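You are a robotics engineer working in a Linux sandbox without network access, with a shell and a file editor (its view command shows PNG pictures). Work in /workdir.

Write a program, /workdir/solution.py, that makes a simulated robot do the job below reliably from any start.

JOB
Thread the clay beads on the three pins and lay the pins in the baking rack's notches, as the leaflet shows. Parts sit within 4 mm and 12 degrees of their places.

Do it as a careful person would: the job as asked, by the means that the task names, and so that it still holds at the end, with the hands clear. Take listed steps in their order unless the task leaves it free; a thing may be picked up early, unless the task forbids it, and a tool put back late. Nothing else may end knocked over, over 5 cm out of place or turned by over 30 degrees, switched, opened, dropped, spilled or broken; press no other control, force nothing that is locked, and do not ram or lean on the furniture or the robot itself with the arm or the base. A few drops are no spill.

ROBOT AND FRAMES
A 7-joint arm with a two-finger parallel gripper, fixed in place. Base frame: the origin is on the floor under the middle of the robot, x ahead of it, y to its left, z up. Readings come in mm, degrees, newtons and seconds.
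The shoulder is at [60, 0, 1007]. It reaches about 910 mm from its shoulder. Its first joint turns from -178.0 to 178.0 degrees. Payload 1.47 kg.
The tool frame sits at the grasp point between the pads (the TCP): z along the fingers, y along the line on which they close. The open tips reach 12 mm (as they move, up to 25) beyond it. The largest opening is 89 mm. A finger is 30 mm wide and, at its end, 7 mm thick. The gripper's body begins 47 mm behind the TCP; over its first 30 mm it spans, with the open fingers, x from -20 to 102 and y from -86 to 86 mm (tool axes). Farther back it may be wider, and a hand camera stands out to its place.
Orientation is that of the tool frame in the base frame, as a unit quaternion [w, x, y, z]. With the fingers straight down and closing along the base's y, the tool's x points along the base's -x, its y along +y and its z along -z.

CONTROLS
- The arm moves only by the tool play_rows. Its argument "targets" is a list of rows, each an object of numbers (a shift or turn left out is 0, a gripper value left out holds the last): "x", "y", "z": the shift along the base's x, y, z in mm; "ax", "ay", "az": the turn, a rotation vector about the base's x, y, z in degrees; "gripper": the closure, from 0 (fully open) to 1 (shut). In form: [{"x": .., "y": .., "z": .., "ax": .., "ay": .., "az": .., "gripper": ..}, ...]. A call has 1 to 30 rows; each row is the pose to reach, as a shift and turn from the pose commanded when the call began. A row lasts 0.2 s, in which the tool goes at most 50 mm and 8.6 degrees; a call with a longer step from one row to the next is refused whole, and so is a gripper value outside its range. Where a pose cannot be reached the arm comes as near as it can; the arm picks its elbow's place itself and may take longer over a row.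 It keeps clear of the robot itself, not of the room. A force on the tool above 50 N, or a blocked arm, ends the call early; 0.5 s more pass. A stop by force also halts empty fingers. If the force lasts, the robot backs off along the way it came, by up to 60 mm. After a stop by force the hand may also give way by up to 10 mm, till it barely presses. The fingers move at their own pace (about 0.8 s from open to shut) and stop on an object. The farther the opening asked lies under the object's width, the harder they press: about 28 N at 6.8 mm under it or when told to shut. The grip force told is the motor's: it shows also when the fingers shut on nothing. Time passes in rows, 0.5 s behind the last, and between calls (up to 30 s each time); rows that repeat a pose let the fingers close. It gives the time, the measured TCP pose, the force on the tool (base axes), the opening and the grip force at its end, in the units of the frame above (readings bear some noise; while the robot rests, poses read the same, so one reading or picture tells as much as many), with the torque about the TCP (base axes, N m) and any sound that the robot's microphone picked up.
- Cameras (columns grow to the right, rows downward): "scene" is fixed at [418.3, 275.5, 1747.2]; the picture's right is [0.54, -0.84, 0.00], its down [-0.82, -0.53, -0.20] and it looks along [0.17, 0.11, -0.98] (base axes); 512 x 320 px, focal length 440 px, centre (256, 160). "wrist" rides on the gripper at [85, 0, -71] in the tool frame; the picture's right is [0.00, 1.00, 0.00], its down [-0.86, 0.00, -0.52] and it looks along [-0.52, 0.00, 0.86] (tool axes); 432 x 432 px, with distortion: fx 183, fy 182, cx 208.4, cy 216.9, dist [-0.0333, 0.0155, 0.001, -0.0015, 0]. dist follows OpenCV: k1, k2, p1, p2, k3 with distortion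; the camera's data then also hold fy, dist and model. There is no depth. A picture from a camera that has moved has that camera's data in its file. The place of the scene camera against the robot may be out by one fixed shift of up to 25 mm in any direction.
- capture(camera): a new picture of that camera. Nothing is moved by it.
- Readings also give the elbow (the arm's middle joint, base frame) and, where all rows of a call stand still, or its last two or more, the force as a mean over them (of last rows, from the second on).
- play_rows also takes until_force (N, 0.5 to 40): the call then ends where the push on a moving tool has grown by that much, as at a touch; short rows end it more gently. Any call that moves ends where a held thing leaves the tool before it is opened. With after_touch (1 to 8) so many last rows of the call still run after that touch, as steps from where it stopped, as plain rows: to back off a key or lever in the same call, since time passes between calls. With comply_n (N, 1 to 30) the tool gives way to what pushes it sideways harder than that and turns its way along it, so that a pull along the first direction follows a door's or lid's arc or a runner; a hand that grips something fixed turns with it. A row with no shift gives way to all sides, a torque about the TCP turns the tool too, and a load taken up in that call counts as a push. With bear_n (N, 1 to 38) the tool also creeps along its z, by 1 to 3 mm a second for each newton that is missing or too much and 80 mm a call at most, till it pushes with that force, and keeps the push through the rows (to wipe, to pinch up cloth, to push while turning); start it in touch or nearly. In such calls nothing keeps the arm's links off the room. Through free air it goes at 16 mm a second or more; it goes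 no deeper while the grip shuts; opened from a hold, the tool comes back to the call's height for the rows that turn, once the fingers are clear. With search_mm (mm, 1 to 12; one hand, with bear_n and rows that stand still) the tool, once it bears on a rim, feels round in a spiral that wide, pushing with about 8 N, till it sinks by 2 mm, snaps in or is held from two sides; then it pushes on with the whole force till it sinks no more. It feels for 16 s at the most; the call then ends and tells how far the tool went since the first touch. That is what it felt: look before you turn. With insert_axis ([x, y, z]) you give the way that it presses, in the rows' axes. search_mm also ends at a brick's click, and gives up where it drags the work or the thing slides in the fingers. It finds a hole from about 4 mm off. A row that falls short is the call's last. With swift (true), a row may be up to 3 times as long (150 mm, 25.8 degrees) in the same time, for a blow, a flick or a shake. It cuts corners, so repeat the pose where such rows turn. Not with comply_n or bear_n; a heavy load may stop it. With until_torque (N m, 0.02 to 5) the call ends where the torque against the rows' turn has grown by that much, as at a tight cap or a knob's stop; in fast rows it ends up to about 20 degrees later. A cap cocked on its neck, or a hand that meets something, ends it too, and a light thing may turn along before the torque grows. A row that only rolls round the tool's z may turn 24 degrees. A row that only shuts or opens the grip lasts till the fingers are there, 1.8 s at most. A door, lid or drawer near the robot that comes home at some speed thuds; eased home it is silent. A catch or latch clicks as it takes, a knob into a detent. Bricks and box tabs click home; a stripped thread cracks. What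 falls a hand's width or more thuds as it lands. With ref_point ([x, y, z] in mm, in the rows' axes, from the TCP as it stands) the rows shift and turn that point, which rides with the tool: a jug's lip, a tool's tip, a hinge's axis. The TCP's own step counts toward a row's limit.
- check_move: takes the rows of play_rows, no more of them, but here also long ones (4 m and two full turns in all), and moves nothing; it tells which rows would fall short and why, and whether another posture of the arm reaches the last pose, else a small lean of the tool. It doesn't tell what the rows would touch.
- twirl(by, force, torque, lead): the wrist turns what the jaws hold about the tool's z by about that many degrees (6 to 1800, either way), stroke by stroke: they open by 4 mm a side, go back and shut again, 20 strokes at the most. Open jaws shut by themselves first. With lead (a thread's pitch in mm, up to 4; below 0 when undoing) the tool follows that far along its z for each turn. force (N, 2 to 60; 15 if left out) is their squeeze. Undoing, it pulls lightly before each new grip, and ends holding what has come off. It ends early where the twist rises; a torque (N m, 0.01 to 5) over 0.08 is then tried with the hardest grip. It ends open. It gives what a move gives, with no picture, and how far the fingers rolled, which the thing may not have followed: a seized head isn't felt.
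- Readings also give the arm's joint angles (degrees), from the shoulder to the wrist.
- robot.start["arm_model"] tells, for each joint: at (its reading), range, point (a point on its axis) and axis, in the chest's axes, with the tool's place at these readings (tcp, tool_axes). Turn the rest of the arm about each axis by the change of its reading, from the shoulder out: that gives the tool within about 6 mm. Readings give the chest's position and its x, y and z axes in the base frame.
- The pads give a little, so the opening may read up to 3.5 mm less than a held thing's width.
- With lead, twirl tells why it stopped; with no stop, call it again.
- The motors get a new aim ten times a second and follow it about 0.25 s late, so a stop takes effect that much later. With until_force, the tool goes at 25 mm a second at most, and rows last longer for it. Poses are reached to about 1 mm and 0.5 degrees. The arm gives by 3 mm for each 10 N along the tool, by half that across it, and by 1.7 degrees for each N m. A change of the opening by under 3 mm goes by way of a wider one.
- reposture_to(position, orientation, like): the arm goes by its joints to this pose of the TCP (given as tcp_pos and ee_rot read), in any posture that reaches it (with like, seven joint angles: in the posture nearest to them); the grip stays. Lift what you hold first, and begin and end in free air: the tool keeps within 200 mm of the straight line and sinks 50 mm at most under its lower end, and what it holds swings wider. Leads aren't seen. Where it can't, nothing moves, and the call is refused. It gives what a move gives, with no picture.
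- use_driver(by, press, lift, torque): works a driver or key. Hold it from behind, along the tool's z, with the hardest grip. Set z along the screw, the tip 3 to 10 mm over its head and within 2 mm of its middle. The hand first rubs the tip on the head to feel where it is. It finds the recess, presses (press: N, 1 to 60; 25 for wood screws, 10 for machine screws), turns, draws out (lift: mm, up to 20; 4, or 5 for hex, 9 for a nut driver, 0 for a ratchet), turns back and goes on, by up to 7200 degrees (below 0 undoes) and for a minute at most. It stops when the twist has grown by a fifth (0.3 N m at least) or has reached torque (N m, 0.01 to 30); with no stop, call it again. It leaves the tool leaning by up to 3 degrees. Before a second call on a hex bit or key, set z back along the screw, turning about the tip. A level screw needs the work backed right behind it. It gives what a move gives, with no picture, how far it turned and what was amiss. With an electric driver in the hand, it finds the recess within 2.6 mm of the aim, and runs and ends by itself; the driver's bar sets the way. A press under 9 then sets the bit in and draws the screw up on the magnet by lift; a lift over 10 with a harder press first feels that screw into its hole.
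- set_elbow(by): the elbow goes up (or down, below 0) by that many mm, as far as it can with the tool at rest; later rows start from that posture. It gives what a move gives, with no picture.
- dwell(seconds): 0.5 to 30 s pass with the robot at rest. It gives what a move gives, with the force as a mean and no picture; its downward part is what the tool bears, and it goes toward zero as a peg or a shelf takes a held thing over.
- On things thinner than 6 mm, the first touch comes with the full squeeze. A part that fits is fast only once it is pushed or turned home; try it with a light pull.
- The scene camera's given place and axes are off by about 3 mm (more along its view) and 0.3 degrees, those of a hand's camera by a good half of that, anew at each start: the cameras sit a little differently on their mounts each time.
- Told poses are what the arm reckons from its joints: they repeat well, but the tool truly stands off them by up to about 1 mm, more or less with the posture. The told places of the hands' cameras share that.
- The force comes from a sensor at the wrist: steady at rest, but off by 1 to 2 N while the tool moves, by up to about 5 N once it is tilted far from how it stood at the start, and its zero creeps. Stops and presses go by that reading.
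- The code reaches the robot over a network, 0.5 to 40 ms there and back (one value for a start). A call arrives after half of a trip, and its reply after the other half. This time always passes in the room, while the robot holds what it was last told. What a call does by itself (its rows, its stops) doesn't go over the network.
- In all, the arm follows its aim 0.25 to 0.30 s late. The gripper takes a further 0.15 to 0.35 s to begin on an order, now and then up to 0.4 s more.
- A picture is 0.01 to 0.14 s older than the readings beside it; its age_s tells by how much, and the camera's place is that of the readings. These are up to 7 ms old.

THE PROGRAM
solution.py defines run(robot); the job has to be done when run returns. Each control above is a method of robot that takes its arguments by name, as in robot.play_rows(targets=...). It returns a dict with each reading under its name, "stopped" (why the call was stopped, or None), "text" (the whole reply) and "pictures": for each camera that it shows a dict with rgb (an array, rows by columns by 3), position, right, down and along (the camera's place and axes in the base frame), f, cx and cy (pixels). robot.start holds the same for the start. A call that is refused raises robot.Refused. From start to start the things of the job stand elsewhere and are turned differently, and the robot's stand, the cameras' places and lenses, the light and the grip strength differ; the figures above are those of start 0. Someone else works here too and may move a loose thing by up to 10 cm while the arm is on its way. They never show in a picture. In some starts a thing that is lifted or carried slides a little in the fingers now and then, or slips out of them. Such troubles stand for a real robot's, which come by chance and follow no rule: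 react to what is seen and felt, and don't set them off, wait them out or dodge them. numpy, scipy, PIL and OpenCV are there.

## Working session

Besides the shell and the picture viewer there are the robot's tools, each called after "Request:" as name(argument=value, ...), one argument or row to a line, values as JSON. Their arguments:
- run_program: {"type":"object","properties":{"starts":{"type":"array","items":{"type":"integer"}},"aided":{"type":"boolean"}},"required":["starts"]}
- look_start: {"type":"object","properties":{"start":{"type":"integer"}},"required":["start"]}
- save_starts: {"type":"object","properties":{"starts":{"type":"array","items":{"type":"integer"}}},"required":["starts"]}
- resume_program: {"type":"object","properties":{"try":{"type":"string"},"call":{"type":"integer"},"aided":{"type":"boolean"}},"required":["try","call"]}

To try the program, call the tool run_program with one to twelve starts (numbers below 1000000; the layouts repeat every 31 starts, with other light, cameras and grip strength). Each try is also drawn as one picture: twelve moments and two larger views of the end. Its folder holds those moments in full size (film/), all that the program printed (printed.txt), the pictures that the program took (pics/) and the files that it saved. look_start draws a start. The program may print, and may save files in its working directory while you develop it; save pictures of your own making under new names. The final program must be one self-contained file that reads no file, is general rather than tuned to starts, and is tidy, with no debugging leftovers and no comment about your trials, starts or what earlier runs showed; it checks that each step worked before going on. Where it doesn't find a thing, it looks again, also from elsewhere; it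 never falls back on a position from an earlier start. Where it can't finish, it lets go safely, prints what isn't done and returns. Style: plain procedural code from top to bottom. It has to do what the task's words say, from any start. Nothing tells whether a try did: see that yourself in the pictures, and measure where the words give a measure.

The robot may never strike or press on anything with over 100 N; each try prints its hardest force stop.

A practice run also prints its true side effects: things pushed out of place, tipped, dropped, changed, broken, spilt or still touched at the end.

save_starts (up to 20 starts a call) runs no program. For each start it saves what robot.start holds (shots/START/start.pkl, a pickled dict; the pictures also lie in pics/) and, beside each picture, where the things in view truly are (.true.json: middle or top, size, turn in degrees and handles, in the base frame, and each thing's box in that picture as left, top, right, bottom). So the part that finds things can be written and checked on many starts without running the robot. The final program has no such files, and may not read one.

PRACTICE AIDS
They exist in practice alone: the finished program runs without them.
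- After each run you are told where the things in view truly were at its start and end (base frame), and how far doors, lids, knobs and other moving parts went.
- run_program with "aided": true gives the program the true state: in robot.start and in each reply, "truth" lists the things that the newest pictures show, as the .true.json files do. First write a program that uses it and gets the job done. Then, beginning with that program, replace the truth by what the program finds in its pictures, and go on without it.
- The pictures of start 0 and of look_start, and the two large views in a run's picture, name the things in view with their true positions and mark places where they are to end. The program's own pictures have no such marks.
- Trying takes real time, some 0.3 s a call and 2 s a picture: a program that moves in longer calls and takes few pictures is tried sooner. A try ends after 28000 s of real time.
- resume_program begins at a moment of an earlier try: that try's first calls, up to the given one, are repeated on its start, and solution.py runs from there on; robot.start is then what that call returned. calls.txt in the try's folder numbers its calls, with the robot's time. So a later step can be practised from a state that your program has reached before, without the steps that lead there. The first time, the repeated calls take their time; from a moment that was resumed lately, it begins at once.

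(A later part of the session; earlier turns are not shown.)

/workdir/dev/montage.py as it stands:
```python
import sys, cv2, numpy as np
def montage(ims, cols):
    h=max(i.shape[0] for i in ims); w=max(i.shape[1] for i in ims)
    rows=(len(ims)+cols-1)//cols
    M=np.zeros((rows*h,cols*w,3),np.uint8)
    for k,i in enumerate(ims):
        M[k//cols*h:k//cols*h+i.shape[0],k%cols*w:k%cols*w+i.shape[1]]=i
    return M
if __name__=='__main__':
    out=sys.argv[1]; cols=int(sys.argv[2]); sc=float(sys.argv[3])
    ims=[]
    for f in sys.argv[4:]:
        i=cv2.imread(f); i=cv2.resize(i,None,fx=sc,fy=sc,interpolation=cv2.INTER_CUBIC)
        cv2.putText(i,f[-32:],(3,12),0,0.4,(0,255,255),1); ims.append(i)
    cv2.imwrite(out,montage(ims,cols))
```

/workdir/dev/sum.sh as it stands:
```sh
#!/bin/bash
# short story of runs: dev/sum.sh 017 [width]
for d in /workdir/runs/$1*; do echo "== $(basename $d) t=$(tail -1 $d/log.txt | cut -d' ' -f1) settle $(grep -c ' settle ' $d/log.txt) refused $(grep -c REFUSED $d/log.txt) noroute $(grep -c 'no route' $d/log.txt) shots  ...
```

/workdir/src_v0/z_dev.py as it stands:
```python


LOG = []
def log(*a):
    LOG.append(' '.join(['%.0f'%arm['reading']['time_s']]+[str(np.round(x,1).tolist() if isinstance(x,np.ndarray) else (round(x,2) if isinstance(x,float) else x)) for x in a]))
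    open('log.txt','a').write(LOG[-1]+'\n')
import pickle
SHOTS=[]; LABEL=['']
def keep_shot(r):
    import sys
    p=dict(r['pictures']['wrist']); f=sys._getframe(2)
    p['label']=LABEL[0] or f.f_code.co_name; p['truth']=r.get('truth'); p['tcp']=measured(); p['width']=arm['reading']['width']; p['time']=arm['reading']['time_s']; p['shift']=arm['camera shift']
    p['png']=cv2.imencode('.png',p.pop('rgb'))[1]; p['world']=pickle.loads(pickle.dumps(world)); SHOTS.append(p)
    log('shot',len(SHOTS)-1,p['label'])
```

```bash
cd /workdir && cat src/f_beads.py src/g_track.py
```

```text
# ---------------------------------------------------------------- finding beads

def rings(view, centres, radii):
    """The pixels of rings round points, square to the line of sight: [point, ring, way round, 2]."""
    sight = centres - view["position"]
    across = np.cross(sight, view["down"])
    upward = np.cross(sight, across)
    middle = project(view, centres)
    spokes = [project(view, centres + way / np.linalg.norm(way, axis=1, keepdims=True)) - middle
              for way in (across, upward)]
    turns = np.radians(np.arange(0.0, 360.0, 22.5))[:, None]
    circle = spokes[0][:, None] * np.cos(turns) + spokes[1][:, None] * np.sin(turns)
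    return middle[:, None, None] + np.reshape(radii, (-1, 1, 1)) * circle[:, None]


def ball_score(values):
    """How well a tint fills a bead's outline and ends there, from its values on two rings inside and two outside."""
    steps = np.sort(np.nan_to_num(np.minimum(values[:, :2].mean(1) - values[:, 2:].mean(1), 1.0)), axis=1)
    return 0.5 * steps[:, 2:6].mean(1) + 0.5 * steps.mean(1)


def on_top(view, image, centres):
    """Nearly the least value that an image has on the top faces of upright beads at these points."""
    ring = np.array([5.8 * heading(turn) for turn in range(0, 360, 45)]) + UP * BEAD_LENGTH / 2.0
    values = sample(image, project(view, centres[:, None] + ring))
    return np.where(np.isfinite(values).all(1), np.sort(values, axis=1)[:, 1], np.nan)


def hole_depth(view, centre):
    """How much darker a bead's hole is than its top, near 0 if none shows, and the bead's middle under it."""
    centres = centre + grid((-3.5, -3.5, 0), (3.5, 3.5, 0), 0.5).reshape(-1, 3)
    light = np.log(view["rgb"].max(-1))
    holes = sample(light, project(view, centres + UP * BEAD_LENGTH / 2.0))
    depths = np.nan_to_num(on_top(view, light, centres) - holes)
    return depths.max(), middle_of_top(centres, depths, 2.5)


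def in_sight(view, points):
    """Which points on the table a view shows well enough to find a bead there."""
    sight = points - view["position"]
    steep = -sight[:, 2] > 0.68 * np.linalg.norm(sight, axis=1)
    shown = np.isfinite(sample(view["rgb"][..., 0], project(view, points)))
    boxes = room_boxes()[:3] + block_boxes(world["block"]) + rack_boxes(world["rack"])
    return steep & shown & ~hidden(view, points, [(middle, axes, half + 4.0) for middle, axes, half in boxes])


def beads_in(view):
    """The beads that a view shows on the table. One that shows no hole may lie on its side, or be no bead."""
    points, inside = table_points(BEAD_LENGTH / 2.0, 3.0)
    points = points[inside]
    points = points[in_sight(view, points)]
    pixels, found = rings(view, points, (5.5, 8.0, 13.0, 15.5)), []
    for colour in BEAD_COLOURS if len(points) else ():
        tint = tinted(view, colour)
        values = sample(tint, pixels)
        scores = ball_score(values)
        if colour == "white":
            around = np.sort(np.nan_to_num(values[:, 3], nan=-9.0), axis=1)[:, -3]
            scores = np.fmax(scores, np.minimum(on_top(view, tint, points) - around, 0.5))
            scores[np.median(sample(view["hsv"][..., 1], pixels[:, 0]), axis=1) > 0.2] = 0.0
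        while scores.max() > 0.35:
            score, centre = scores.max(), middle_of_top(points, scores, 12.0)
            hole, under_hole = hole_depth(view, centre)
            upright, sureness = hole > 0.3, score + np.clip(hole, 0.0, 1.0)
            if sureness > 0.85:
                found.append({"colour": colour, "centre": under_hole if upright else centre, "upright": upright,
                              "sureness": sureness})
            scores[np.linalg.norm(points - centre, axis=1) < 16.0] = -1.0
    return found


def held_bead(view, hold):
    """Where the held bead's middle is in the tool frame, near hold, and how clearly its hole shows."""
    image = softened(view["whole"], 0.6)
    ways = np.array([np.cross(UP @ view["tool axes"], [0.0, 1.0, 0.0]), [0.0, 1.0, 0.0]])

    def score(shifts):
        centres = (hold + shifts @ ways) @ view["tool axes"].T + view["tool"]
        hole, outline = (np.tanh(np.linalg.norm(np.diff(sample(image, pixels), axis=1)[:, 0], axis=-1) / 0.25)
                         for pixels in (rings(view, centres + UP * BEAD_LENGTH / 2.0, (1.6, 3.7)),
                                        rings(view, centres, (9.0, 11.5))))
        return np.sort(hole, axis=1)[:, :12].mean(1) + 0.7 * outline[:, [2, 3, 4, 5, 6, 10, 11, 12, 13, 14]].mean(1)

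    shifts = grid((-9, -2.4), (9, 2.4), 0.3).reshape(-1, 2)
    scores = score(shifts)
    return hold + middle_of_top(shifts, scores, 1.5) @ ways, scores.max()


def wire_tip(views, hole, lowest):
    """The tip of the pin that stands in a hole, from its wire above a height, and how clearly that shows."""
    foot = from_place(world["block"], [0.0, hole, 0.0])
    heights = np.linspace(lowest, STANDING_TIP - 3.0, 24)
    shifts = grid((-7, -7, 0), (7, 7, 0), 0.25).reshape(-1, 3)
    wires = foot + heights[:, None] * UP + shifts[:, None] * (heights[:, None] / STANDING_TIP)
    scores, clearness = -0.004 * (shifts ** 2).sum(1), []
    for view in views:
        across = 3.3 * heading(azimuth_of(foot - view["position"]) + 90.0)
        image = softened(view["rgb"], 0.5)
        left, middle, right = (sample(image, project(view, wires + way * across)) for way in (-1, 0, 1))
        steps = [np.linalg.norm(np.nan_to_num(middle - side).reshape(len(shifts), 8, 3, 3).mean(2), axis=-1)
                 for side in (left, right)]
        ridge = np.tanh(np.minimum(*steps) / 0.25).mean(1)
        scores = scores + ridge
        clearness.append(ridge)
    clear = min(ridge[scores.argmax()] - np.median(ridge) for ridge in clearness)
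    return foot + STANDING_TIP * UP + middle_of_top(shifts, scores, 2.0), clear


def lying_axis(view, centre):
    """The azimuth of a lying bead's hole, up to half a turn: it runs across the bead's stripes."""
    offsets = grid((-7.5, -7.5, 0), (7.5, 7.5, 0), 0.5)[:, :, 0]
    radii = np.linalg.norm(offsets, axis=-1)
    skin = centre + offsets + UP * np.sqrt(np.maximum(105.0 - radii ** 2, 0.0))[..., None]
    light = np.nan_to_num(sample(np.log(view["rgb"].min(-1)), project(view, skin)))
    slopes = np.array(np.gradient(light - cv2.GaussianBlur(light, (0, 0), 3.0)))[:, radii < 6.5]
    return azimuth_of(np.linalg.eigh(slopes @ slopes.T)[1][:, -1])


def colour_share(view, colour, pixels):
    """How much of a bead's colour these pixels have, from 0 to 1."""
    if colour == "white":
        return np.exp(-(sample(view["hsv"][..., 1], pixels) / 0.3) ** 4)
    return sample(tinted(view, colour), pixels)


def shows_stack(views, hole, colours):
    """Whether views show these beads on the pin that stands in a hole."""
    shares = []
    for view, (k, colour) in itertools.product(views, enumerate(colours)):
        centre = from_place(world["block"], [0.0, hole, STANDING_COLLAR + BEAD_LENGTH * (k + 0.5)])
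        front = centre + 10.0 * heading(azimuth_of(view["position"] - centre))
        pixels = rings(view, front[None], (1.0, 2.5))
        shares.append(np.percentile(np.nan_to_num(colour_share(view, colour, pixels)), 75))
    log("stack", np.array(shares) * 10)  # DEV
    return np.reshape(shares, (len(views), -1)).max(0).min() > 0.3


# ---------------------------------------------------------------- measuring a pin in the rack

def along_pin(view, notch, xs, radius, turns):
    """The pixels of lines along a laid pin, turned about its axis from the side that faces the camera."""
    camera = to_place(world["rack"], view["position"])
    turns = np.radians(turns) + np.arctan2(camera[1] - notch, camera[2] - LYING_AXIS)
    ways = np.column_stack([0.0 * turns, np.sin(turns), np.cos(turns)])
    axis = np.array([[x, notch, LYING_AXIS] for x in xs])
    return project(view, from_place(world["rack"], axis[:, None] + radius * ways))


def laid_beads(view, notch, colours):
    """The x of the beads on a laid pin, from their colours and two stripes each, and how clearly they show."""
    xs = np.arange(-55.0, 55.0, 0.25)
    skin = along_pin(view, notch, xs, 9.0, (-30, -15, 0, 15, 30))

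    def at(profile, *offsets):
        return np.array([np.interp(xs + offset, xs, profile) for offset in offsets])

    light = sample(np.log(view["rgb"].min(-1)), skin).mean(1)
    ridge = np.nan_to_num(light - at(light, -1.7, 1.7).mean(0))
    scores = []
    for colour in colours:
        stripes = at(np.tanh(ridge / (-0.2 if colour == "white" else 0.4)), -4.3, 4.3)
        share = at(np.nan_to_num(colour_share(view, colour, skin).mean(1)), -7.5, -1.0, 1.0, 7.5)
        scores.append((stripes.min(0) + stripes.mean(0) + 1.0) * share.mean(0) / 3.0)
    triples = grid((-40, 19, 19), (5, 36, 36), 0.5).reshape(-1, 3).cumsum(1)
    each = np.column_stack([np.interp(triples[:, k], xs, scores[k]) for k in range(3)])
    return middle_of_top(triples, each.sum(1), 1.2), each[each.sum(1).argmax()].min()


def laid_handle(view, notch):
    """How far a laid pin lies off its place along its length, from its handle, and how clearly that shows."""
    xs, shifts = np.arange(-115.0, -10.0, 0.25), np.arange(-25.0, 25.0, 0.25)
    sides = [sample(tinted(view, "wood"), along_pin(view, notch, xs, 6.0, (turn - 20, turn, turn + 20))).mean(1)
             for turn in (0, 180)]
    wood = np.nan_to_num(np.minimum(*sides))
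    outer, inner = HANDLE_XS
    probes = ((outer - 1.5, -0.2), (outer + 1.5, 0.2), ((outer + inner) / 2.0, 0.2), (inner - 1.5, 0.6), (inner + 1.5, -0.6))
    scores = sum(weight * np.interp(shifts + x, xs, wood) for x, weight in probes)
    return middle_of_top(shifts[:, None], scores, 3.0)[0], scores.max()


# ---------------------------------------------------------------- keeping track of things

def views_from(robot, spots, distance, turn=0.0):
    """One by one, views from over each of these spots that the arm can get to."""
    for spot in spots:
        if go_to_look(robot, spot, distance, turn):
            yield look(robot)


def lookouts():
    return list(from_place(world["mat"], [(-150, 130, 0), (40, 130, 0), (40, -170, 0), (-150, -170, 0)]))


def search_views(robot, last=None):
    """One by one, views of where a thing last was, of the whole table, and closer ones of its parts."""
    yield from views_from(robot, ([] if last is None else [np.r_[last[:2], TABLE]]) + lookouts(), 300.0)
    spots = [(x, y * way, 0) for x, way in ((60, 1), (-110, -1), (-280, 1)) for y in (-250, -85, 85, 250)]
    yield from views_from(robot, from_place(world["mat"], spots), 230.0, turn=40.0)


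def note_beads(view):
    """Bring the list of loose beads up to date with a view."""
    def outdated(bead):
        centre = bead["centre"][None]
        return (np.linalg.norm(centre - view["position"]) < 330.0 and in_sight(view, centre)[0]
                and np.isfinite(sample(view["rgb"], rings(view, centre, (13.0,)))).all())

    beads = beads_in(view) + [bead for bead in world["beads"] if not outdated(bead)]
    world["beads"] = []
    for bead in sorted(beads, key=lambda bead: -bead["sureness"]):
        if all(np.linalg.norm(bead["centre"] - other["centre"]) > 15.0 for other in world["beads"]):
            world["beads"].append(bead)


def forget(bead):
    world["beads"] = [other for other in world["beads"] if other is not bead]


def has_moved(view, name):
    """Whether a view shows that the block or the rack is no longer where it was."""
    fit, half = (fit_block, BLOCK_HALF) if name == "block" else (fit_rack, RACK_HALF)
    outline = from_place(world[name], rim(half, BLOCK_TOP, 20.0)[:, 0])
    sight = outline - view["position"]
    shown = np.isfinite(sample(view["rgb"][..., 0], project(view, outline)))
    if np.mean(shown & (-sight[:, 2] > 0.45 * np.linalg.norm(sight, axis=1))) < 0.5:
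        return False
    place, quality = fit([view], world[name])
    change = place - world[name]
    moved = quality < 0.14 or np.linalg.norm(change[:2]) > 5.0 or abs(change[2]) > 3.0
    log("MOVED" if moved else "still", name, change, float(quality), true_error(name))  # DEV
    return moved


def find(robot, name):
    """Search for the block or the rack."""
    last = world.get(name)
    for view in search_views(robot, last):
        place = rough_block([view]) if name == "block" else rough_rack([view])
        if place is not None:
            if name == "block" and last is not None:
                place[2] = last[2] + wrap(2.0 * (place[2] - last[2])) / 2.0
            world[name] = place
            log("FOUND", name, place, true_error(name))  # DEV
            if "block" in world and "rack" in world:
                note_beads(view)
            return
    raise GiveUp(f"the {name} is nowhere to be seen")


def find_mat(robot):
    """Find the mat in the first pictures, or else in new ones from higher up."""
    pictures = robot.start["pictures"]
    views = [view_of(pictures["scene"]), hand_view(pictures["wrist"], arm["reading"]["width"])]
    for _ in range(3):
        world["mat"] = rough_mat(views)
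        if world["mat"] is not None:
            return
        move(robot, [shifted(arm["pose"], 50.0 * UP - 30.0 * heading(outward(arm["pose"])))])
        views = [view_of(robot.capture(camera="scene")["pictures"]["scene"]), look(robot)]
    raise GiveUp("the mat is nowhere to be seen")


def survey(robot):
    """Find the mat, the leaflet, the block, the rack and the beads."""
    find_mat(robot)
    world["leaflet"] = fit_leaflet([])
    leave_start(robot)
    views = [look(robot)]
    world["mat"] = fit_mat(views, world["mat"])
    world["leaflet"] = fit_leaflet(views)
    views += views_from(robot, lookouts(), 310.0)
    arm["camera shift"] = camera_shift(views)
    for view in views:
        view["position"] = view["position"] + view["tool axes"] @ arm["camera shift"]
    world["mat"] = fit_mat(views, world["mat"])
    world["leaflet"] = fit_leaflet(views)
    for name, place in (("block", rough_block(views)), ("rack", rough_rack(views))):
        if place is None:
            find(robot, name)
        else:
            world[name] = place
    for view in views:
        note_beads(view)
    log_survey()  # DEV
```

```bash
cd /workdir && cat src/h_beads.py src/i_pins.py src/z_dev.py
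```

```text
# ---------------------------------------------------------------- handling beads

def bead_hold(lean):
    """Where the fingers take an upright bead: near the corner of their tips, which stays clear of the table."""
    inset = 8.0 / (np.cos(np.radians(lean)) + np.sin(np.radians(lean)))
    return np.array([inset - FINGER_HALF_WIDTH, 0.0, FINGER_TIP - inset])


def from_above(pose):
    return [raised(pose, 50.0), pose]


def bead_grips(bead):
    """Poses in which to take a bead, the handiest first. The camera then looks down the hole of an upright one."""
    options = sorted(itertools.product(range(-130, 131, 10), (45, 50, 40, 55, 35, 60, 30)),
                     key=lambda o: abs(o[0]) + 6.0 * abs(o[1] - 45))
    return (tool_pose(bead["centre"], bead_hold(lean), outward(bead["centre"]) + aside, lean) for aside, lean in options)


def go_over_bead(robot, colour, last, in_vain):
    """Bring the hand over a bead of a colour, and give the bead and its grip.

    The search for one begins near last. Places that were tried in vain are passed over and added to.
    """
    views = search_views(robot, last)
    while True:
        for bead in world["beads"]:
            if bead["colour"] == colour and all(np.linalg.norm(bead["centre"] - other) > 10.0 for other in in_vain):
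                pose = reach(robot, bead_grips(bead), from_above, 8.0, but=[bead])
                if pose is not None:
                    return bead, pose
                in_vain.append(bead["centre"])
        view = next(views, None)
        if view is None:
            raise GiveUp(f"no {colour} bead is to be seen where the hand can get at it")
        log("SEARCH", colour)  # DEV
        note_beads(view)


def take_bead(robot, bead, pose):
    """From over a bead, go down, grip it and lift it. Tells whether the fingers hold it."""
    forget(bead)
    taken = move(robot, [raised(pose, 25.0)], step=10.0) and move(robot, [pose], step=5.0, touch=5.0) and grip(robot, 18.0, 23.0)
    if not taken:
        log("MISSED")  # DEV
        set_opening(robot, BEAD_OPENING)
    move(robot, [raised(pose, 50.0)])
    return taken


def put_down(robot, hold, lean):
    """Set what the fingers hold on a free spot of the mat, and let go of it."""
    spots = from_place(world["mat"], grid((-150, -200, 10), (50, 200, 10), 40.0).reshape(-1, 3))
    spots = sorted(spots, key=lambda spot: np.linalg.norm(spot - arm["pose"][:3]))
    poses = (tool_pose(spot, hold, outward(spot) + aside, lean) for aside in (0, 45, -45, 90, -90) for spot in spots)
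    pose = reach(robot, poses, from_above, 30.0, opening=BEAD_OPENING)
    if pose is None:
        raise GiveUp("there is no room to put down what the fingers hold")
    log("PUT DOWN")  # DEV
    if move(robot, [raised(pose, 14.0)], step=5.0, touch=4.0):
        move(robot, [raised(pose, -3.0)], step=1.0, touch=4.0)
    set_opening(robot, BEAD_OPENING)
    move(robot, [raised(pose, 50.0)], step=10.0)


def stand_up(robot, bead, axis):
    """Take a lying bead along its hole, tip the hand back, and set the bead on its end."""
    hold, out = np.array([-7.4, 0.0, 21.0]), outward(bead["centre"])
    asides = sorted((wrap(axis - out), wrap(axis + 180.0 - out)), key=abs)
    poses = [tool_pose(bead["centre"] + UP, hold, out + aside + off, lean)
             for off in (0, 12, -12) for lean in (60, 55, 50) for aside in asides]
    pose = reach(robot, poses, from_above, 6.0, but=[bead])
    log("STAND UP", axis, pose)  # DEV
    if pose is None:
        forget(bead)
    elif take_bead(robot, bead, pose):
        put_down(robot, hold, -18.0)


def fetch_bead(robot, colour, last):
    """Pick up a bead of a colour, upright. Gives the lean of the hand that holds it."""
    set_opening(robot, BEAD_OPENING)
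    in_vain = []
    for _ in range(12):
        planned, pose = go_over_bead(robot, colour, last, in_vain)
        last = planned["centre"]
        view = look(robot)
        moved = [name for name in ("block", "rack") if has_moved(view, name)]
        for name in moved:
            find(robot, name)
        if moved:
            continue
        note_beads(view)
        bead = min(world["beads"], key=lambda bead: np.linalg.norm(bead["centre"] - last), default=None)
        if bead is None or bead["colour"] != colour or np.linalg.norm(bead["centre"] - last) > 10.0:
            log("GONE", colour, last)  # DEV
            if planned["sureness"] < 1.2:
                in_vain.append(last)
            continue
        log("bead", colour, float(bead["sureness"]), bead["centre"] - last, true_error(colour + " clay bead", bead["centre"]))  # DEV
        pose = shifted(pose, bead["centre"] - last)
        if not bead["upright"]:
            stand_up(robot, bead, lying_axis(view, bead["centre"]))
            last = arm["pose"][:3]
        elif room_on(from_above(pose), hand_balls(BEAD_OPENING), obstacles([bead])) > 0.0:
            if take_bead(robot, bead, pose):
                return pose[4]
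            note_beads(look(robot))
    raise GiveUp(f"the fingers get no hold of a {colour} bead")


def sight_pin(robot, hole, lean):
    """Look at a standing pin from two sides. Gives its tip, the azimuth from which to get at it, and the views."""
    stack = STANDING_COLLAR + BEAD_LENGTH * len(world["standing"][hole])

    def way_to(pose):
        sides = [shifted(pose, 25.0 * UP + 85.0 * heading(pose[3] + aside)) for aside in (145.0, -145.0)]
        return sides + [raised(pose, 25.0), raised(pose, stack + 7.0 - STANDING_TIP)]

    for _ in range(5):
        tip = from_place(world["block"], [0.0, hole, STANDING_TIP])
        asides = sorted(range(-130, 131, 10), key=lambda aside: abs(abs(aside) - 35) + 15 * (aside > 0))
        poses = [tool_pose(tip, bead_hold(lean), outward(tip) + aside, lean) for aside in asides]
        pose = reach(robot, poses, way_to, 10.0, but=[hole], opening=BEAD_OPENING)
        if pose is None:
            return None
        views = [look(robot)]
        if not has_moved(views[0], "block") and move(robot, [way_to(pose)[1]]):
            views.append(look(robot))
            if not has_moved(views[1], "block"):
                world["block"] = fit_block(views, world["block"])[0]
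                tip = from_place(world["block"], [0.0, hole, STANDING_TIP])
                seen, clearness = wire_tip(views, hole, min(max(stack + 8.0, 95.0), 125.0))
                log("wire", seen - tip, float(clearness), true_error("baking pin", tip + 0.6 * (clearness > 0.1) * (seen - tip) - 68 * UP))  # DEV
                return tip + (0.6 if clearness > 0.1 else 0.0) * (seen - tip), pose[3], views
        find(robot, "block")
    raise GiveUp("the block does not stay in one place")


def lower_to_seat(robot, pose, depth):
    """Lower a held bead past the pose at its pin's tip. Tells whether it came to bear at about that depth."""
    for _ in range(3):
        move(robot, [raised(pose, 7.0 - depth)], step=5.0, touch=4.0)
        sunk = pose[2] - arm["pose"][2]
        if sunk > depth - 9.0:
            return not move(robot, [raised(pose, -6.0 - depth)], step=1.0, touch=4.0)
        log("EARLY STOP", sunk, depth)  # DEV
        if sunk < 0.0:
            break
        move(robot, [raised(arm["pose"], 2.0)])
    return False


def thread_bead(robot, hole, lean):
    """Put the held bead on a standing pin. Tells whether it is on; if not, the fingers still hold it."""
    depth = STANDING_TIP - STANDING_COLLAR - BEAD_LENGTH * (len(world["standing"][hole]) + 0.5)
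    for offset in [np.zeros(3)] * 2 + [2.5 * heading(turn) for turn in (0, 180, 90, 270)]:
        sighted = sight_pin(robot, hole, lean)
        if sighted is None:
            return False
        tip, azimuth, views = sighted
        hold, clearness = held_bead(views[-1], bead_hold(lean))
        log("held", hold - bead_hold(lean), float(clearness), true_error("clay bead", views[-1]["tool"] + views[-1]["tool axes"] @ hold))  # DEV
        if clearness < 0.55:
            return False
        pose = tool_pose(tip + offset, hold, azimuth, lean)
        seated = move(robot, [raised(pose, 25.0), raised(pose, 18.0)]) and lower_to_seat(robot, pose, depth)
        log("THREAD" if seated else "NOT THREADED", arm["pose"][2] - pose[2] + depth)  # DEV
        if seated:
            set_opening(robot, BEAD_OPENING)
        move(robot, [raised(pose, 25.0)], step=15.0)
        if seated:
            return True
    return False


def add_bead(robot, hole, colour):
    """Fetch a bead of a colour and thread it on a standing pin."""
    last = None
    for _ in range(5):
        try:
            lean = fetch_bead(robot, colour, last)
            if thread_bead(robot, hole, lean):
                world["standing"][hole].append(colour)
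                return
            put_down(robot, bead_hold(lean), lean)
        except Slipped:
            log("SLIPPED bead", arm["reading"]["text"][:300])  # DEV
        last = arm["pose"][:3]
    raise GiveUp(f"the {colour} bead does not go on its pin")


# ---------------------------------------------------------------- handling pins

def sight_rack(robot, notch):
    """Look at a pair of notches from the side of the handles and that of the tips, and note the rack's place."""
    for _ in range(5):
        rack, views = world["rack"], []
        across = wrap(2.0 * (rack[2] + 90.0 - outward(rack))) / 2.0
        for view in views_from(robot, from_place(rack, [(-65.0, notch, 0.0), (55.0, notch, 0.0)]), 185.0, across):
            if has_moved(view, "rack"):
                break
            views.append(view)
        if len(views) == 2:
            world["rack"] = fit_rack(views, rack)[0]
            log("rack", world["rack"], true_error("rack"))  # DEV
            return views
        find(robot, "rack")
    raise GiveUp("the rack cannot be made out")


def pin_load(lean):
    """Balls for a pin that was taken at this lean."""
    down = np.array([-np.sin(np.radians(lean)), 0.0, np.cos(np.radians(lean))])
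    return balls(PIN_HOLD + 20.0 * down, PIN_HOLD + 118.0 * down, 10.0, 10)


def lay_poses(notch, lean):
    """Poses in which a pin that was taken at this lean lies in its notches."""
    seat = from_place(world["rack"], [PIN_TIP_X + PIN_SHIFT - PIN_COVER, notch, LYING_AXIS])
    azimuth = outward(seat) + wrap(world["rack"][2] - outward(seat))
    return [tool_pose(seat, PIN_HOLD, azimuth, lean - 90.0, roll) for roll in (0, 15, -15, 30, -30)]


def can_lay(notch, lean, hole):
    shape, boxes = hand_balls(PIN_OPENING), obstacles([hole, "rack"])
    return any(room_on(from_above(pose), shape, boxes) > 3.0 and posture_for(pose, joint_angles()) is not None
               for pose in lay_poses(notch, lean))


def take_pin(robot, hole, notch):
    """Draw a pin out of the block by the end of its wire. Gives the lean of the hand that holds it, or None."""
    def way_to(pose):
        return [shifted(pose, 25.0 * UP - 50.0 * heading(pose[3])), pose, raised(pose, 30.0),
                shifted(pose, 75.0 * UP - 10.0 * heading(pose[3]))]

    sighted = sight_pin(robot, hole, 45.0)
    if sighted is None or not shows_stack(sighted[2], hole, world["standing"][hole]):
        raise GiveUp("the threaded pin does not stand in the block")
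    tip = sighted[0]
    leans = [lean for lean in (75.0, 70.0, 65.0) if can_lay(notch, lean, hole)]
    options = sorted(itertools.product(leans, range(-90, 91, 15)), key=lambda o: abs(o[1]) - 4.0 * o[0])
    poses = [tool_pose(tip - PIN_COVER * UP, PIN_HOLD, outward(tip) + aside, lean) for lean, aside in options]
    set_opening(robot, PIN_OPENING)
    pose = reach(robot, poses, way_to, 6.0, but=[hole])
    if pose is None:
        raise GiveUp("the hand finds no way to take the pin to its notches")
    if not (move(robot, [pose], step=5.0, touch=4.0) and grip(robot, 2.0, 6.0)):
        log("MISSED pin")  # DEV
        set_opening(robot, PIN_OPENING)
        move(robot, way_to(pose)[:1], step=10.0)
        return None
    move(robot, way_to(pose)[2:], step=12.0)
    arm["load"] = pin_load(pose[4])
    return pose[4]


def tip_pin(robot, lean):
    """In free air, tip the held pin till it is nearly level, its beads still resting on its collar."""
    azimuth = outward(arm["pose"])
    poses = [np.r_[SHOULDER[:2] + distance * heading(azimuth)[:2], TABLE + height, azimuth, lean - 75.0, 0.0]
             for height in (245.0, 290.0) for distance in (520.0, 460.0, 580.0)]
    if reach(robot, poses, lambda pose: [pose], WIDE_BERTH) is None:
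        raise GiveUp("there is no room to turn the pin")


def lay_pin(robot, notch, lean):
    """Lay the held pin in its notches and let go of it."""
    for _ in range(5):
        pose = reach(robot, lay_poses(notch, lean), from_above, 5.0, but=["rack"], opening=PIN_OPENING)
        if pose is None:
            raise GiveUp("the hand finds no way to the rack's notches")
        if not has_moved(look(robot), "rack"):
            log("over", true_error("baking pin", from_place(world["rack"], [-13 + PIN_SHIFT, notch, 84])))  # DEV
            move(robot, [raised(pose, 25.0)], step=12.0)
            for _ in range(2):
                if move(robot, [raised(pose, 1.0)], step=3.0, touch=4.0):
                    break
            log("LAY", arm["pose"][2] - pose[2])  # DEV
            if arm["pose"][2] < pose[2] + 6.0 and not has_moved(look(robot), "rack"):
                set_opening(robot, PIN_OPENING)
                world["laid"].append(notch)
                move(robot, [raised(pose, 50.0)], step=15.0)
                return
            move(robot, [raised(pose, 50.0)], step=12.0)
        sight_rack(robot, notch)
    raise GiveUp("the pin does not go down into its notches")


def move_pin(robot, hole, notch):
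    """Take a threaded pin from the block to the rack."""
    colours = world["standing"][hole]
    for _ in range(4):
        sight_rack(robot, notch)
        try:
            lean = take_pin(robot, hole, notch)
            if lean is not None:
                del world["standing"][hole]
                tip_pin(robot, lean)
                lay_pin(robot, notch, lean)
                return
        except Slipped:
            log("SLIPPED pin", arm["reading"]["text"][:300])  # DEV
            world["standing"][hole] = colours
        set_opening(robot, BEAD_OPENING)
    raise GiveUp("the fingers get no hold of the pin")


def measure_pin(robot, notch, colours):
    """How far a laid pin and its beads lie off their places along the rack, or None if they do not show there."""
    views = sight_rack(robot, notch)
    fits = [laid_beads(view, notch, colours) for view in views]
    shift, clearness = laid_handle(views[0], notch)
    log("laid", notch, shift, float(clearness), *[np.r_[xs, 10 * c] for xs, c in fits], true_laid(notch))  # DEV
    best, most = max(fits, key=lambda fit: fit[1])
    if most < 0.4:
        return None
    xs = np.mean([xs for xs, clear in fits if clear > 0.4 and np.abs(xs - best).max() < 3.0], axis=0)
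    return (shift if clearness > 0.45 else xs[0] + 22.0), xs - BEAD_XS


def slide(robot, notch, x, width, change):
    """Grip a laid pin or its beads from above, at x, and shift that along the rack. Tells whether the hand got there."""
    point, along = from_place(world["rack"], [x, notch, LYING_AXIS]), change * heading(world["rack"][2])
    asides = sorted((wrap(world["rack"][2] + flip - outward(point)) for flip in (0.0, 180.0)), key=abs)
    poses = [tool_pose(point, np.array([0.0, 0.0, 19.0]), outward(point) + aside, lean, roll)
             for lean in (0, 10, -10) for roll in (0, 10, -10, 20, -20) for aside in asides]
    pose = reach(robot, poses, lambda pose: [raised(pose, 40.0), pose, shifted(pose, along)], 5.0, but=["rack"])
    log("SLIDE", x, width, change)  # DEV
    if pose is not None and not has_moved(look(robot), "rack"):
        if move(robot, [pose], step=5.0, touch=4.0):
            set_opening(robot, width - 3.5)
            move(robot, [shifted(pose, along)], step=1.0, touch=6.0)
            set_opening(robot, RACK_OPENING)
        move(robot, [np.r_[arm["pose"][:2], raised(pose, 40.0)[2:]]], step=12.0)
    return pose is not None


def settle_pin(robot, notch, colours):
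    """Shift a laid pin and its beads to where the leaflet shows them. Tells whether all are within 4 mm of that."""
    set_opening(robot, RACK_OPENING)
    for tries_left in range(5, -1, -1):
        found = measure_pin(robot, notch, colours)
        if found is None:
            found = measure_pin(robot, notch, colours)
        if found is None:
            raise GiveUp("a laid pin does not show in its notches")
        shift, misses = found
        first, pair = misses[0] - shift / 2.0, misses[1:].mean() - shift / 2.0
        if tries_left == 0:
            break
        if not -0.5 < shift < 2.8:
            change = PIN_SHIFT - shift
            grips = ((np.mean(HANDLE_XS) - 1.0 + shift, 12.0), (57.5 - min(change, 0.0), 2.0 * WIRE_RADIUS))
            shifted_any = any(slide(robot, notch, x, width, change) for x, width in grips)
        elif abs(pair) > 1.3:
            middle = min(BEAD_XS[1:].mean() + misses[1:].mean(), 20.5 + min(pair, 0.0))
            shifted_any = slide(robot, notch, middle, 20.5, -pair)
        elif first > 2.0 or misses[0] < -3.0:
            shifted_any = slide(robot, notch, max(first, 0.0) - 20.5, 20.5, -first)
        else:
            break
        if not shifted_any:
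            break
    return max(abs(shift), np.abs(misses).max()) < 4.0


# ---------------------------------------------------------------- the job

def withdraw(robot):
    """Put down whatever the fingers still hold, and take the hand clear of everything."""
    try:
        if arm["load"]:
            put_down(robot, PIN_HOLD, -8.0)
        elif arm["held"]:
            put_down(robot, bead_hold(arm["pose"][4]), arm["pose"][4])
        if world.get("leaflet") is not None and not travel(robot, rest_pose()):
            move(robot, [raised(arm["pose"], 100.0)])
    except (GiveUp, Slipped, robot.Refused) as trouble:
        print("The hand could not be taken clear:", trouble)


def run(robot):
    read_start(robot)
    world.clear()
    world.update(beads=[], laid=[], standing={hole: [] for hole in HOLE_YS})
    done = {}
    try:
        survey(robot)
        for notch, colours in LEAFLET:
            hole = min(world["standing"], key=lambda y: np.linalg.norm(from_place(world["block"], [0, y, 0]) - SHOULDER))
            for colour in colours:
                add_bead(robot, hole, colour)
            move_pin(robot, hole, notch)
            done[colours] = settle_pin(robot, notch, colours)
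        for notch, colours in LEAFLET[:-1]:
            done[colours] = False
            done[colours] = settle_pin(robot, notch, colours)
    except (GiveUp, robot.Refused) as trouble:
        print("Stopped:", trouble)
    withdraw(robot)
    for _, colours in LEAFLET:
        print("Done:" if done.get(colours) else "Not done:", "the pin with", ", ".join(colours), "in its notches")


import pickle, sys, traceback
SHOTS=[]; LABEL=['']; LOGFILE=[None]
def fmt(x):
    if isinstance(x,np.ndarray): return str(np.round(x.astype(float),1).tolist())
    if isinstance(x,(float,np.floating)): return '%.2f'%x
    return str(x)
def log(*a):
    open('log.txt','a').write(' '.join(['%.0f'%arm['reading']['time_s']]+[fmt(x) for x in a]).replace('\n',' | ')+'\n')
def keep_shot(r):
    p=dict(r['pictures']['wrist']); names=[]; f=sys._getframe(2)
    while f and f.f_code.co_name!='run': names.append(f.f_code.co_name); f=f.f_back
    names=[n for n in names if n not in('views_from','search_views')]
    p['label']=LABEL[0] or '<'.join(names[:2]); p['truth']=r.get('truth'); p['tcp']=measured(); p['width']=arm['reading']['width']; p['time']=arm['reading']['time_s']; p['shift']=arm['camera shift']
    p['png']=cv2.imencode('.png',p.pop('rgb'))[1]; p['world']=pickle.loads(pickle.dumps(world)); SHOTS.append(p)
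    log('shot',len(SHOTS)-1,p['label'])
def last_truth(name,near=None,back=1):
    c=[t for s in SHOTS[:-back-1:-1] for t in (s['truth'] or []) if name in t['name']]
    if near is not None: c.sort(key=lambda t:np.linalg.norm(np.array(t['centre'])-near))
    return c[0] if c else None
def true_error(name,at=None,back=1):
    t=last_truth(name,at,back)
    if t is None: return 'err ?'
    if at is not None: return 'err %s tilt %s'%(fmt(at-t['centre']),t['tilt'])
    sym=180 if name=='block' else 360
    return 'err '+fmt(np.r_[world[name][:2]-t['centre'][:2],(world[name][2]-t['yaw']+sym/2)%sym-sym/2])
def true_laid(notch):
    t=last_truth('rack')
    if t is None: return ''
    P=[(u['name'],to_place([*t['centre'][:2],t['yaw']],u['centre'])) for u in SHOTS[-1]['truth']]
    return 'true %s %s'%(fmt(np.array([p[0]+13 for n,p in P if 'baking pin' in n and abs(p[1]-notch)<12 and abs(p[0])<45])),fmt(np.sort([p[0] for n,p in P if 'clay' in n and abs(p[1]-notch)<12 and abs(p[0])<45])))
def log_survey():
    L=last_truth('bead leaflet',back=9)
    if L: log('leaflet err',world['leaflet']-np.r_[np.array(L['centre'][:2])-96.5*heading(L['yaw']+90)[:2],L['yaw']+90])
    log('SURVEY block',true_error('block',back=9),'rack',true_error('rack',back=9),'beads',[(b['colour'][:2]+('' if b['upright'] else '?'),round(float(b['sureness']),1)) for b in world['beads']])
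real_run=run
def run(robot):
    try: real_run(robot)
    except Exception: log('CRASH',traceback.format_exc()); raise
    finally: pickle.dump(SHOTS,open('shots.pkl','wb'))
```

```bash
cd /workdir && dev/sum.sh 017; grep -E " laid | rack |LAY|over |SLIDE" runs/017_start29/log.txt | cut -c1-220
```

```text
== 017_start0 t=598 settle 7 refused 0 noroute 0 shots 78 slides 6
== 017_start12 t=581 settle 4 refused 8 noroute 3 shots 75 slides 5
== 017_start29 t=546 settle 4 refused 6 noroute 1 shots 72 slides 4
22 rough rack 0.51 [672.3, -235.2, -90.0] 0.33
22 rough rack 0.51 [517.1, -236.6, 90.5] 0.07
22 rough rack 0.32 [755.9, -543.1, -89.9] 0.07
22 rough rack 0.32 [603.1, -557.4, 90.2] 0.01
22 rough rack 0.29 [664.7, -135.4, 90.0] 0.07
22 rough rack 0.29 [809.9, -139.1, 267.1] 0.03
22 SURVEY block err [0.7, -0.8, -0.3] rack err [0.3, -0.2, 0.0] beads [('wh', 2.0), ('wh', 2.0), ('re', 1.9), ('gr', 1.9), ('ye', 1.9), ('re', 1.9), ('pu', 1.9), ('or', 1.9), ('bl', 1.7), ('wh?', 0.9)]
31 still rack [0.1, 0.6, -0.1] 0.42 err [0.3, -0.2, 0.0]
94 still rack [0.2, 0.2, -0.0] 0.39 err [0.3, -0.2, 0.0]
123 still rack [0.1, 0.0, 0.0] 0.43 err [0.3, -0.2, 0.0]
125 still rack [-0.4, 0.5, -0.2] 0.42 err [0.3, -0.2, 0.0]
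125 rack [672.2, -235.1, -90.0] err [0.2, -0.1, -0.1]
151 still rack [-0.2, -0.4, -0.1] 0.50 err [0.2, -0.1, -0.1]
151 over err [0.3, -0.1, -1.0] tilt 89
154 LAY 0.92
163 still rack [-0.1, -0.1, 0.1] 0.46 err [0.2, -0.1, -0.1]
166 still rack [-0.1, 0.1, 0.1] 0.42 err [0.2, -0.1, -0.1]
166 rack [672.2, -235.1, -90.0] err [0.2, -0.1, 0.0]
166 laid 50.00 1.49 0.94 [-20.4, -0.1, 20.3, 8.8] [-20.6, -0.6, 19.5, 9.0] true [1.0] [-21.0, -1.0, 20.0]
168 SLIDE 9.80 20.50 4.45
170 still rack [-0.2, 0.7, -0.2] 0.45 err [0.2, -0.1, 0.0]
182 still rack [0.2, -0.1, 0.0] 0.46 err [0.2, -0.1, 0.0]
186 still rack [-0.2, 0.4, -0.2] 0.43 err [0.2, -0.1, 0.0]
186 rack [672.3, -234.9, -90.0] err [0.3, 0.1, -0.1]
186 laid 50.00 2.24 0.95 [-19.5, 4.0, 24.5, 9.0] [-20.1, 3.4, 23.5, 9.4] true [2.0] [-20.0, 3.0, 24.0]
192 still rack [0.7, -0.1, -0.1] 0.41 err [0.3, 0.1, -0.1]
283 still rack [0.2, -0.2, -0.0] 0.45 err [0.3, 0.1, -0.1]
285 still rack [-0.2, 0.1, 0.2] 0.46 err [0.3, 0.1, -0.1]
285 rack [672.2, -235.1, -90.0] err [0.2, -0.1, 0.0]
312 still rack [0.2, -0.7, -0.2] 0.51 err [0.2, -0.1, 0.0]
312 over err [0.2, -0.1, 0.0] tilt 90
315 LAY 0.97
324 still rack [0.1, -0.1, -0.0] 0.47 err [0.2, -0.1, 0.0]
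326 still rack [0.1, 0.2, 0.1] 0.47 err [0.2, -0.1, 0.0]
326 rack [672.2, -235.0, -90.0] err [0.2, 0.0, -0.0]
326 laid 0.00 1.37 0.94 [-20.5, -0.3, 20.0, 9.1] [-20.9, -0.8, 19.4, 8.9] true [1.0] [-21.0, -1.0, 19.0]
329 SLIDE 9.56 20.50 4.63
330 still rack [0.2, 0.5, -0.0] 0.48 err [0.2, 0.0, -0.0]
342 still rack [0.2, -0.3, -0.0] 0.47 err [0.2, 0.0, -0.0]
344 still rack [0.1, 0.3, 0.2] 0.47 err [0.2, 0.0, -0.0]
344 rack [672.4, -235.1, -90.0] err [0.4, -0.1, -0.0]
344 laid 0.00 1.89 0.97 [-19.9, 4.5, 24.6, 9.1] [-20.7, 3.5, 23.7, 9.0] true [2.0] [-20.0, 4.0, 24.0]
352 still rack [-0.2, 0.2, 0.0] 0.41 err [0.4, -0.1, -0.0]
382 still rack [0.0, 0.1, -0.1] 0.38 err [0.4, -0.1, -0.0]
440 still rack [0.1, -0.2, -0.0] 0.44 err [0.4, -0.1, -0.0]
443 still rack [0.1, 0.4, 0.0] 0.47 err [0.4, -0.1, -0.0]
443 rack [672.5, -234.9, -89.9] err [0.5, 0.1, 0.1]
473 still rack [-0.2, -1.2, -0.3] 0.45 err [0.5, 0.1, 0.1]
473 over err [-0.5, 1.0, 0.0] tilt 89
477 LAY 1.04
485 still rack [-0.1, -0.6, -0.2] 0.45 err [0.5, 0.1, 0.1]
489 still rack [0.2, -0.1, -0.1] 0.49 err [0.5, 0.1, 0.1]
489 rack [672.6, -235.2, -90.0] err [0.6, -0.2, -0.0]
489 laid -50.00 2.14 0.97 [-19.5, 0.8, 20.9, 9.0] [-19.9, 0.1, 20.1, 9.2] true [2.0] [-20.0, -0.0, 20.0]
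493 SLIDE 10.46 20.50 4.10
494 still rack [-0.1, 0.8, 0.1] 0.46 err [0.6, -0.2, -0.0]
506 still rack [-0.2, -0.1, -0.0] 0.46 err [0.6, -0.2, -0.0]
508 still rack [0.1, 0.4, 0.0] 0.50 err [0.6, -0.2, -0.0]
508 rack [672.4, -235.1, -90.0] err [0.4, -0.1, 0.0]
508 laid -50.00 2.93 0.94 [-18.6, 5.1, 25.4, 8.7] [-19.1, 4.6, 24.6, 9.4] true [3.0] [-19.0, 5.0, 25.0]
512 SLIDE -61.57 12.00 -1.93
513 still rack [-0.1, 0.4, 0.1] 0.47 err [0.4, -0.1, 0.0]
524 still rack [-0.1, -0.4, -0.1] 0.46 err [0.4, -0.1, 0.0]
529 still rack [0.2, 0.3, 0.0] 0.48 err [0.4, -0.1, 0.0]
529 rack [672.5, -235.1, -89.9] err [0.5, -0.1, 0.1]
529 laid -50.00 1.55 0.93 [-20.1, 3.8, 23.9, 8.9] [-20.9, 2.9, 22.9, 9.1] true [1.0] [-21.0, 3.0, 23.0]
533 still rack [-0.5, -0.1, 0.1] 0.48 err [0.5, -0.1, 0.1]
538 still rack [-0.2, 0.4, -0.3] 0.48 err [0.5, -0.1, 0.1]
538 rack [672.1, -235.0, -90.1] err [0.1, 0.0, -0.1]
538 laid 50.00 2.30 0.95 [-19.6, 3.9, 24.2, 8.9] [-20.1, 3.4, 23.5, 9.4] true [2.0] [-20.0, 3.0, 24.0]
542 still rack [0.1, -0.3, 0.1] 0.45 err [0.1, 0.0, -0.1]
544 still rack [-0.2, 0.4, -0.2] 0.48 err [0.1, 0.0, -0.1]
544 rack [672.1, -235.0, -90.1] err [0.1, 0.0, -0.1]
544 laid 0.00 1.92 0.96 [-19.9, 4.5, 24.7, 9.1] [-20.6, 3.7, 23.9, 9.0] true [2.0] [-20.0, 4.0, 24.0]
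```

```bash
cd /workdir && grep -E " laid |LAY|over |SLIDE" runs/017_start0/log.txt runs/017_start12/log.txt -h | cut -c1-220; ls runs/017_start0; cat runs/017_start0/printed.txt | head -20
```

```text
166 over err [2.5, -0.0, 1.0] tilt 90
169 LAY 0.94
179 laid 50.00 3.07 0.90 [-18.3, 2.0, 22.4, 9.3] [-20.4, 0.0, 20.2, 9.4] true [2.2] [-19.3, 0.6, 20.3]
183 SLIDE -61.43 12.00 -2.07
199 laid 50.00 1.29 0.88 [-20.1, 0.3, 20.5, 9.3] [-22.1, -1.8, 18.5, 9.3] true [1.0] [-21.5, -1.6, 18.4]
202 SLIDE 9.37 20.50 4.77
217 laid 50.00 1.75 0.85 [-19.7, 5.6, 26.0, 9.3] [-21.9, 3.5, 23.7, 9.4] true [1.0] [-20.5, 3.5, 24.4]
348 over err [1.3, 0.5, 2.0] tilt 89
351 LAY 0.99
361 laid 0.00 3.74 0.94 [-17.6, 2.9, 23.3, 8.6] [-19.7, 0.7, 21.1, 9.2] true [3.5] [-18.7, 1.0, 20.9]
364 SLIDE -60.76 12.00 -2.74
379 laid 0.00 0.54 0.90 [-21.0, -0.5, 19.9, 8.5] [-23.0, -2.6, 17.6, 9.3] true [0.4] [-22.1, -2.2, 17.7]
382 SLIDE 8.61 20.50 5.16
398 laid 0.00 1.98 0.90 [-19.5, 4.6, 25.0, 8.3] [-21.6, 2.4, 22.9, 9.5] true [1.6] [-20.9, 3.2, 23.1]
533 over err [1.5, 0.2, 1.0] tilt 90
536 LAY 0.99
547 laid -50.00 1.97 0.94 [-19.5, 0.9, 21.4, 9.5] [-21.2, -0.9, 19.5, 9.2] true [1.9] [-19.6, 0.3, 20.2]
550 SLIDE 10.21 20.50 4.27
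566 laid -50.00 3.27 0.96 [-18.0, 5.9, 26.6, 9.4] [-20.4, 3.5, 24.1, 9.3] true [2.6] [-19.6, 4.4, 24.1]
569 SLIDE -61.23 12.00 -2.27
583 laid -50.00 1.65 0.89 [-19.8, 4.1, 24.8, 9.4] [-21.8, 2.0, 22.8, 9.1] true [0.7] [-20.9, 2.2, 22.1]
589 laid 50.00 0.57 0.88 [-20.8, 4.5, 24.9, 9.3] [-22.8, 2.5, 22.9, 9.5] true [1.0] [-21.5, 3.5, 24.4]
595 laid 0.00 1.36 0.92 [-20.0, 4.0, 24.4, 8.7] [-22.0, 2.0, 22.4, 9.4] true [1.6] [-20.9, 3.2, 23.1]
164 over err [-0.0, 0.1, 0.0] tilt 90
167 LAY 1.02
179 laid 50.00 0.93 0.87 [-20.0, 0.0, 20.0, 9.0] [-20.7, -0.5, 19.5, 8.1] true [0.5] [-20.7, 0.1, 19.8]
182 SLIDE 9.77 20.50 4.20
198 laid 50.00 0.74 0.91 [-20.0, 4.1, 24.1, 9.0] [-20.6, 3.6, 23.6, 8.9] true [0.8] [-20.5, 4.3, 24.2]
326 over err [-0.9, 1.4, 4.0] tilt 85
329 LAY 1.15
343 laid 0.00 0.40 0.89 [-21.6, -1.6, 18.4, 8.4] [-22.3, -2.1, 18.1, 8.8] true [-0.6] [-21.8, -2.2, 17.5]
347 SLIDE 8.20 20.50 5.50
363 laid 0.00 0.31 0.88 [-21.6, 3.5, 23.6, 8.3] [-22.4, 2.9, 23.0, 9.2] true [-0.3] [-21.8, 3.2, 22.8]
489 over err [0.2, 0.2, -1.0] tilt 90
493 LAY 0.97
506 laid -50.00 1.35 0.83 [-20.8, -0.7, 19.4, 8.7] [-21.7, -1.5, 18.8, 8.8] true [0.5] [-21.7, -1.1, 18.5]
510 SLIDE 9.02 20.50 5.16
524 laid -50.00 1.72 0.86 [-20.3, 4.0, 24.1, 9.1] [-20.9, 3.5, 23.9, 9.2] true [0.5] [-20.7, 3.0, 23.6]
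534 laid 50.00 0.90 0.88 [-20.0, 4.1, 24.1, 9.1] [-20.8, 3.5, 32.0, 9.1] true [0.8] [-20.5, 3.3, 24.2]
538 SLIDE 17.76 20.50 -3.81
553 laid 50.00 0.53 0.87 [-20.2, 0.3, 20.3, 8.9] [-20.8, -0.1, 19.9, 8.8] true [0.8] [-20.5, 0.1, 20.0]
557 SLIDE 10.10 20.50 3.67
572 laid 50.00 0.72 0.86 [-20.1, 4.2, 24.2, 8.9] [-20.8, 3.8, 23.8, 8.7] true [0.8] [-20.5, 4.3, 24.2]
578 laid 0.00 0.44 0.83 [-21.6, 3.5, 23.5, 8.3] [-22.4, 2.9, 23.0, 9.1] true [-0.3] [-21.8, 3.2, 22.8]
calls.txt
film
film.png
log.txt
pics
printed.txt
shots.pkl
solution.py
Done: the pin with orange, purple, white in its notches
Done: the pin with blue, yellow, green in its notches
Done: the pin with red, white, red in its notches
```

```bash
cd /workdir && cat dev/lib.py dev/ed.py dev/mk.sh; grep -n -B8 "534 laid" runs/017_start12/log.txt | cut -c1-160; grep -E "REFUSED|no route" runs/017_start12/log.txt runs/017_start29/log.txt -h | cut -c1-250
```

```text
import sys,pickle,glob,json,numpy as np,cv2
sys.path.insert(0,'/workdir/dev')
from montage import montage
src=''.join(open(f).read() for f in sorted(glob.glob('/workdir/src/[a-y]_*.py')))
exec(compile(src,'/workdir/src/all','exec'))
def log(*a): pass
def start_of(s): return pickle.load(open(f'/workdir/shots/{s}/start.pkl','rb'))
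def truth_of(s):
    out={}
    for c in ('scene','wrist'):
        t=json.load(open(f'/workdir/shots/{s}/pics/000_{c}.true.json'))
        t=t if isinstance(t,list) else t.get('things',t.get('truth'))
        for x in t: out[(x['name'],tuple(x['centre']))]=x
    return list(out.values())
def loadshots(run):
    S=pickle.load(open(glob.glob('/workdir/runs/%s/shots.pkl'%run)[0],'rb'))
    for s in S: s['rgb']=cv2.imdecode(s['png'],1)
    return S
def bgr(rgb,gain=1.3): return np.ascontiguousarray(np.clip(np.nan_to_num(rgb)*gain,0,255).astype(np.uint8)[:,:,::-1])
def text(im,t,at=(3,12)): cv2.putText(im,str(t),at,0,0.45,(0,255,255),1); return im
def save(ims,cols,name='a.png'): cv2.imwrite('/workdir/view/'+name,montage(ims,cols))
np.set_printoptions(suppress=True,precision=1,linewidth=200)
arm['camera shift']=np.zeros(3)
def V(s): return hand_view(s,s['width'])
def T(tr,name,near=None):
    c=[t for t in tr if name in t['name']]
    if near is not None: c.sort(key=lambda t:np.linalg.norm(np.array(t['centre'])-near))
    return c[0] if c else None
def runs(*pats): return [d.split('/')[-1] for p in pats for d in sorted(glob.glob('/workdir/runs/'+p+'*')) if glob.glob(d+'/shots.pkl')]
def calibrate(S):
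    arm['camera shift']=np.zeros(3); arm['camera shift']=camera_shift([V(s) for s in S if s['width']>87][:6]); return arm['camera shift']
def draw(im,view,place,edges,col,sc=1,off=(0,0)):
    for a,b in (project(view,from_place(place,edges))-off+0.5)*sc-0.5:
        if np.abs([a,b]).max()<3000: cv2.line(im,tuple((a*16).astype(int).tolist()),tuple((b*16).astype(int).tolist()),col,1,cv2.LINE_AA,4)
    return im
def place(t): return np.array([*t['centre'][:2],t['yaw']])
def diff(p,t,sym=360): return None if p is None else np.r_[p[:2]-t[:2],(p[2]-t[2]+sym/2)%sym-sym/2]
def edit(p,*pairs):
    s=open(p).read()
    for a,b in pairs:
        assert a in s,(p,a)
        s=s.replace(a,b)
    open(p,'w').write(s)
def cut(p,start,end,new=''):
    s=open(p).read(); i=s.index(start); j=s.index(end,i+1) if end else len(s)
    open(p,'w').write(s[:i]+new+s[j:])
#!/bin/bash
cd /workdir; cat src/[a-y]_*.py src/z_dev.py "$@" > solution.py; python -m pyflakes solution.py 2>/dev/null | head
612-530 still rack [-0.2, 0.8, 0.3] 0.48 err [0.5, 0.3, -0.4]
613-530 leg [-8.0, -1.0, -0.0, 142.0, -17.0, 41.0, 107.0]
614-531 settle [-0.4, 1.7, 0.3, 0.0, -0.1, 0.0]
615-533 at [443.9, -88.2, 838.4, -103.0, 11.0, 0.0] [0.0, 1.3, 0.6, 0.0, -0.1, -0.2] [-6.0, -1.0, -2.0, 142.0, -17.0, 42.0, 107.0] [0.2, 0.0, -0.6] 30.10 
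616-533 reached [443.9, -88.2, 838.4, -103.0, 11.0, 0.0] 25.07
617-534 shot 66 sight_rack<measure_pin
618-534 still rack [0.3, 0.4, -0.0] 0.34 err [0.5, 0.3, -0.4]
619-534 rack [494.6, -122.2, 164.6] err [0.6, 0.8, -0.4]
620:534 laid 50.00 0.90 0.88 [-20.0, 4.1, 24.1, 9.1] [-20.8, 3.5, 32.0, 9.1] true [0.8] [-20.5, 3.3, 24.2]
78 REFUSED [655.6, -13.2, 931.3, -49.6, 45.0, 0.0] it found no way there; nothing moved
78 REFUSED [597.2, -75.8, 857.5, -37.6, 27.2, 2.5] it found no way there; nothing moved
155 no route [421.7, -154.3, 836.5, -195.4, -15.0, 0.0] False
155 REFUSED [422.6, -151.2, 836.1, -195.4, -15.0, 15.0] it found no way there; nothing moved
158 REFUSED [422.6, -151.2, 836.1, -195.4, -15.0, 15.0] it found no way there; nothing moved
158 REFUSED [554.6, -179.3, 891.4, -168.4, -30.0, 26.6] it found no way there; nothing moved
158 REFUSED [422.6, -151.2, 860.0, -195.4, -15.0, 15.0] it found no way there; nothing moved
158 REFUSED [552.7, -188.1, 911.3, -169.6, -30.4, 28.4] it found no way there; nothing moved
321 no route [434.8, -106.1, 836.5, -195.4, -15.0, 0.0] False
376 REFUSED [753.1, -10.9, 931.3, -48.1, 45.0, 0.0] it found no way there; nothing moved
485 no route [448.0, -58.1, 836.5, 164.6, -15.0, 0.0] False
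38 REFUSED [530.2, 61.8, 931.3, -43.0, 45.0, 0.0] it found no way there; nothing moved
125 no route [530.4, 61.6, 931.3, -43.1, 45.0, 0.0] True
230 REFUSED [573.5, 31.1, 931.3, -46.2, 45.0, 0.0] it found no way there; nothing moved
304 REFUSED [577.0, -55.7, 985.0, -6.1, 0.0, 0.0] it found no way there; nothing moved
388 REFUSED [617.2, 0.3, 931.3, -48.9, 45.0, 0.0] it found no way there; nothing moved
388 REFUSED [581.5, -54.9, 887.8, -29.3, 28.7, 3.6] it found no way there; nothing moved
464 REFUSED [573.8, -80.4, 1040.0, -8.9, 0.0, 0.0] it found no way there; nothing moved
```

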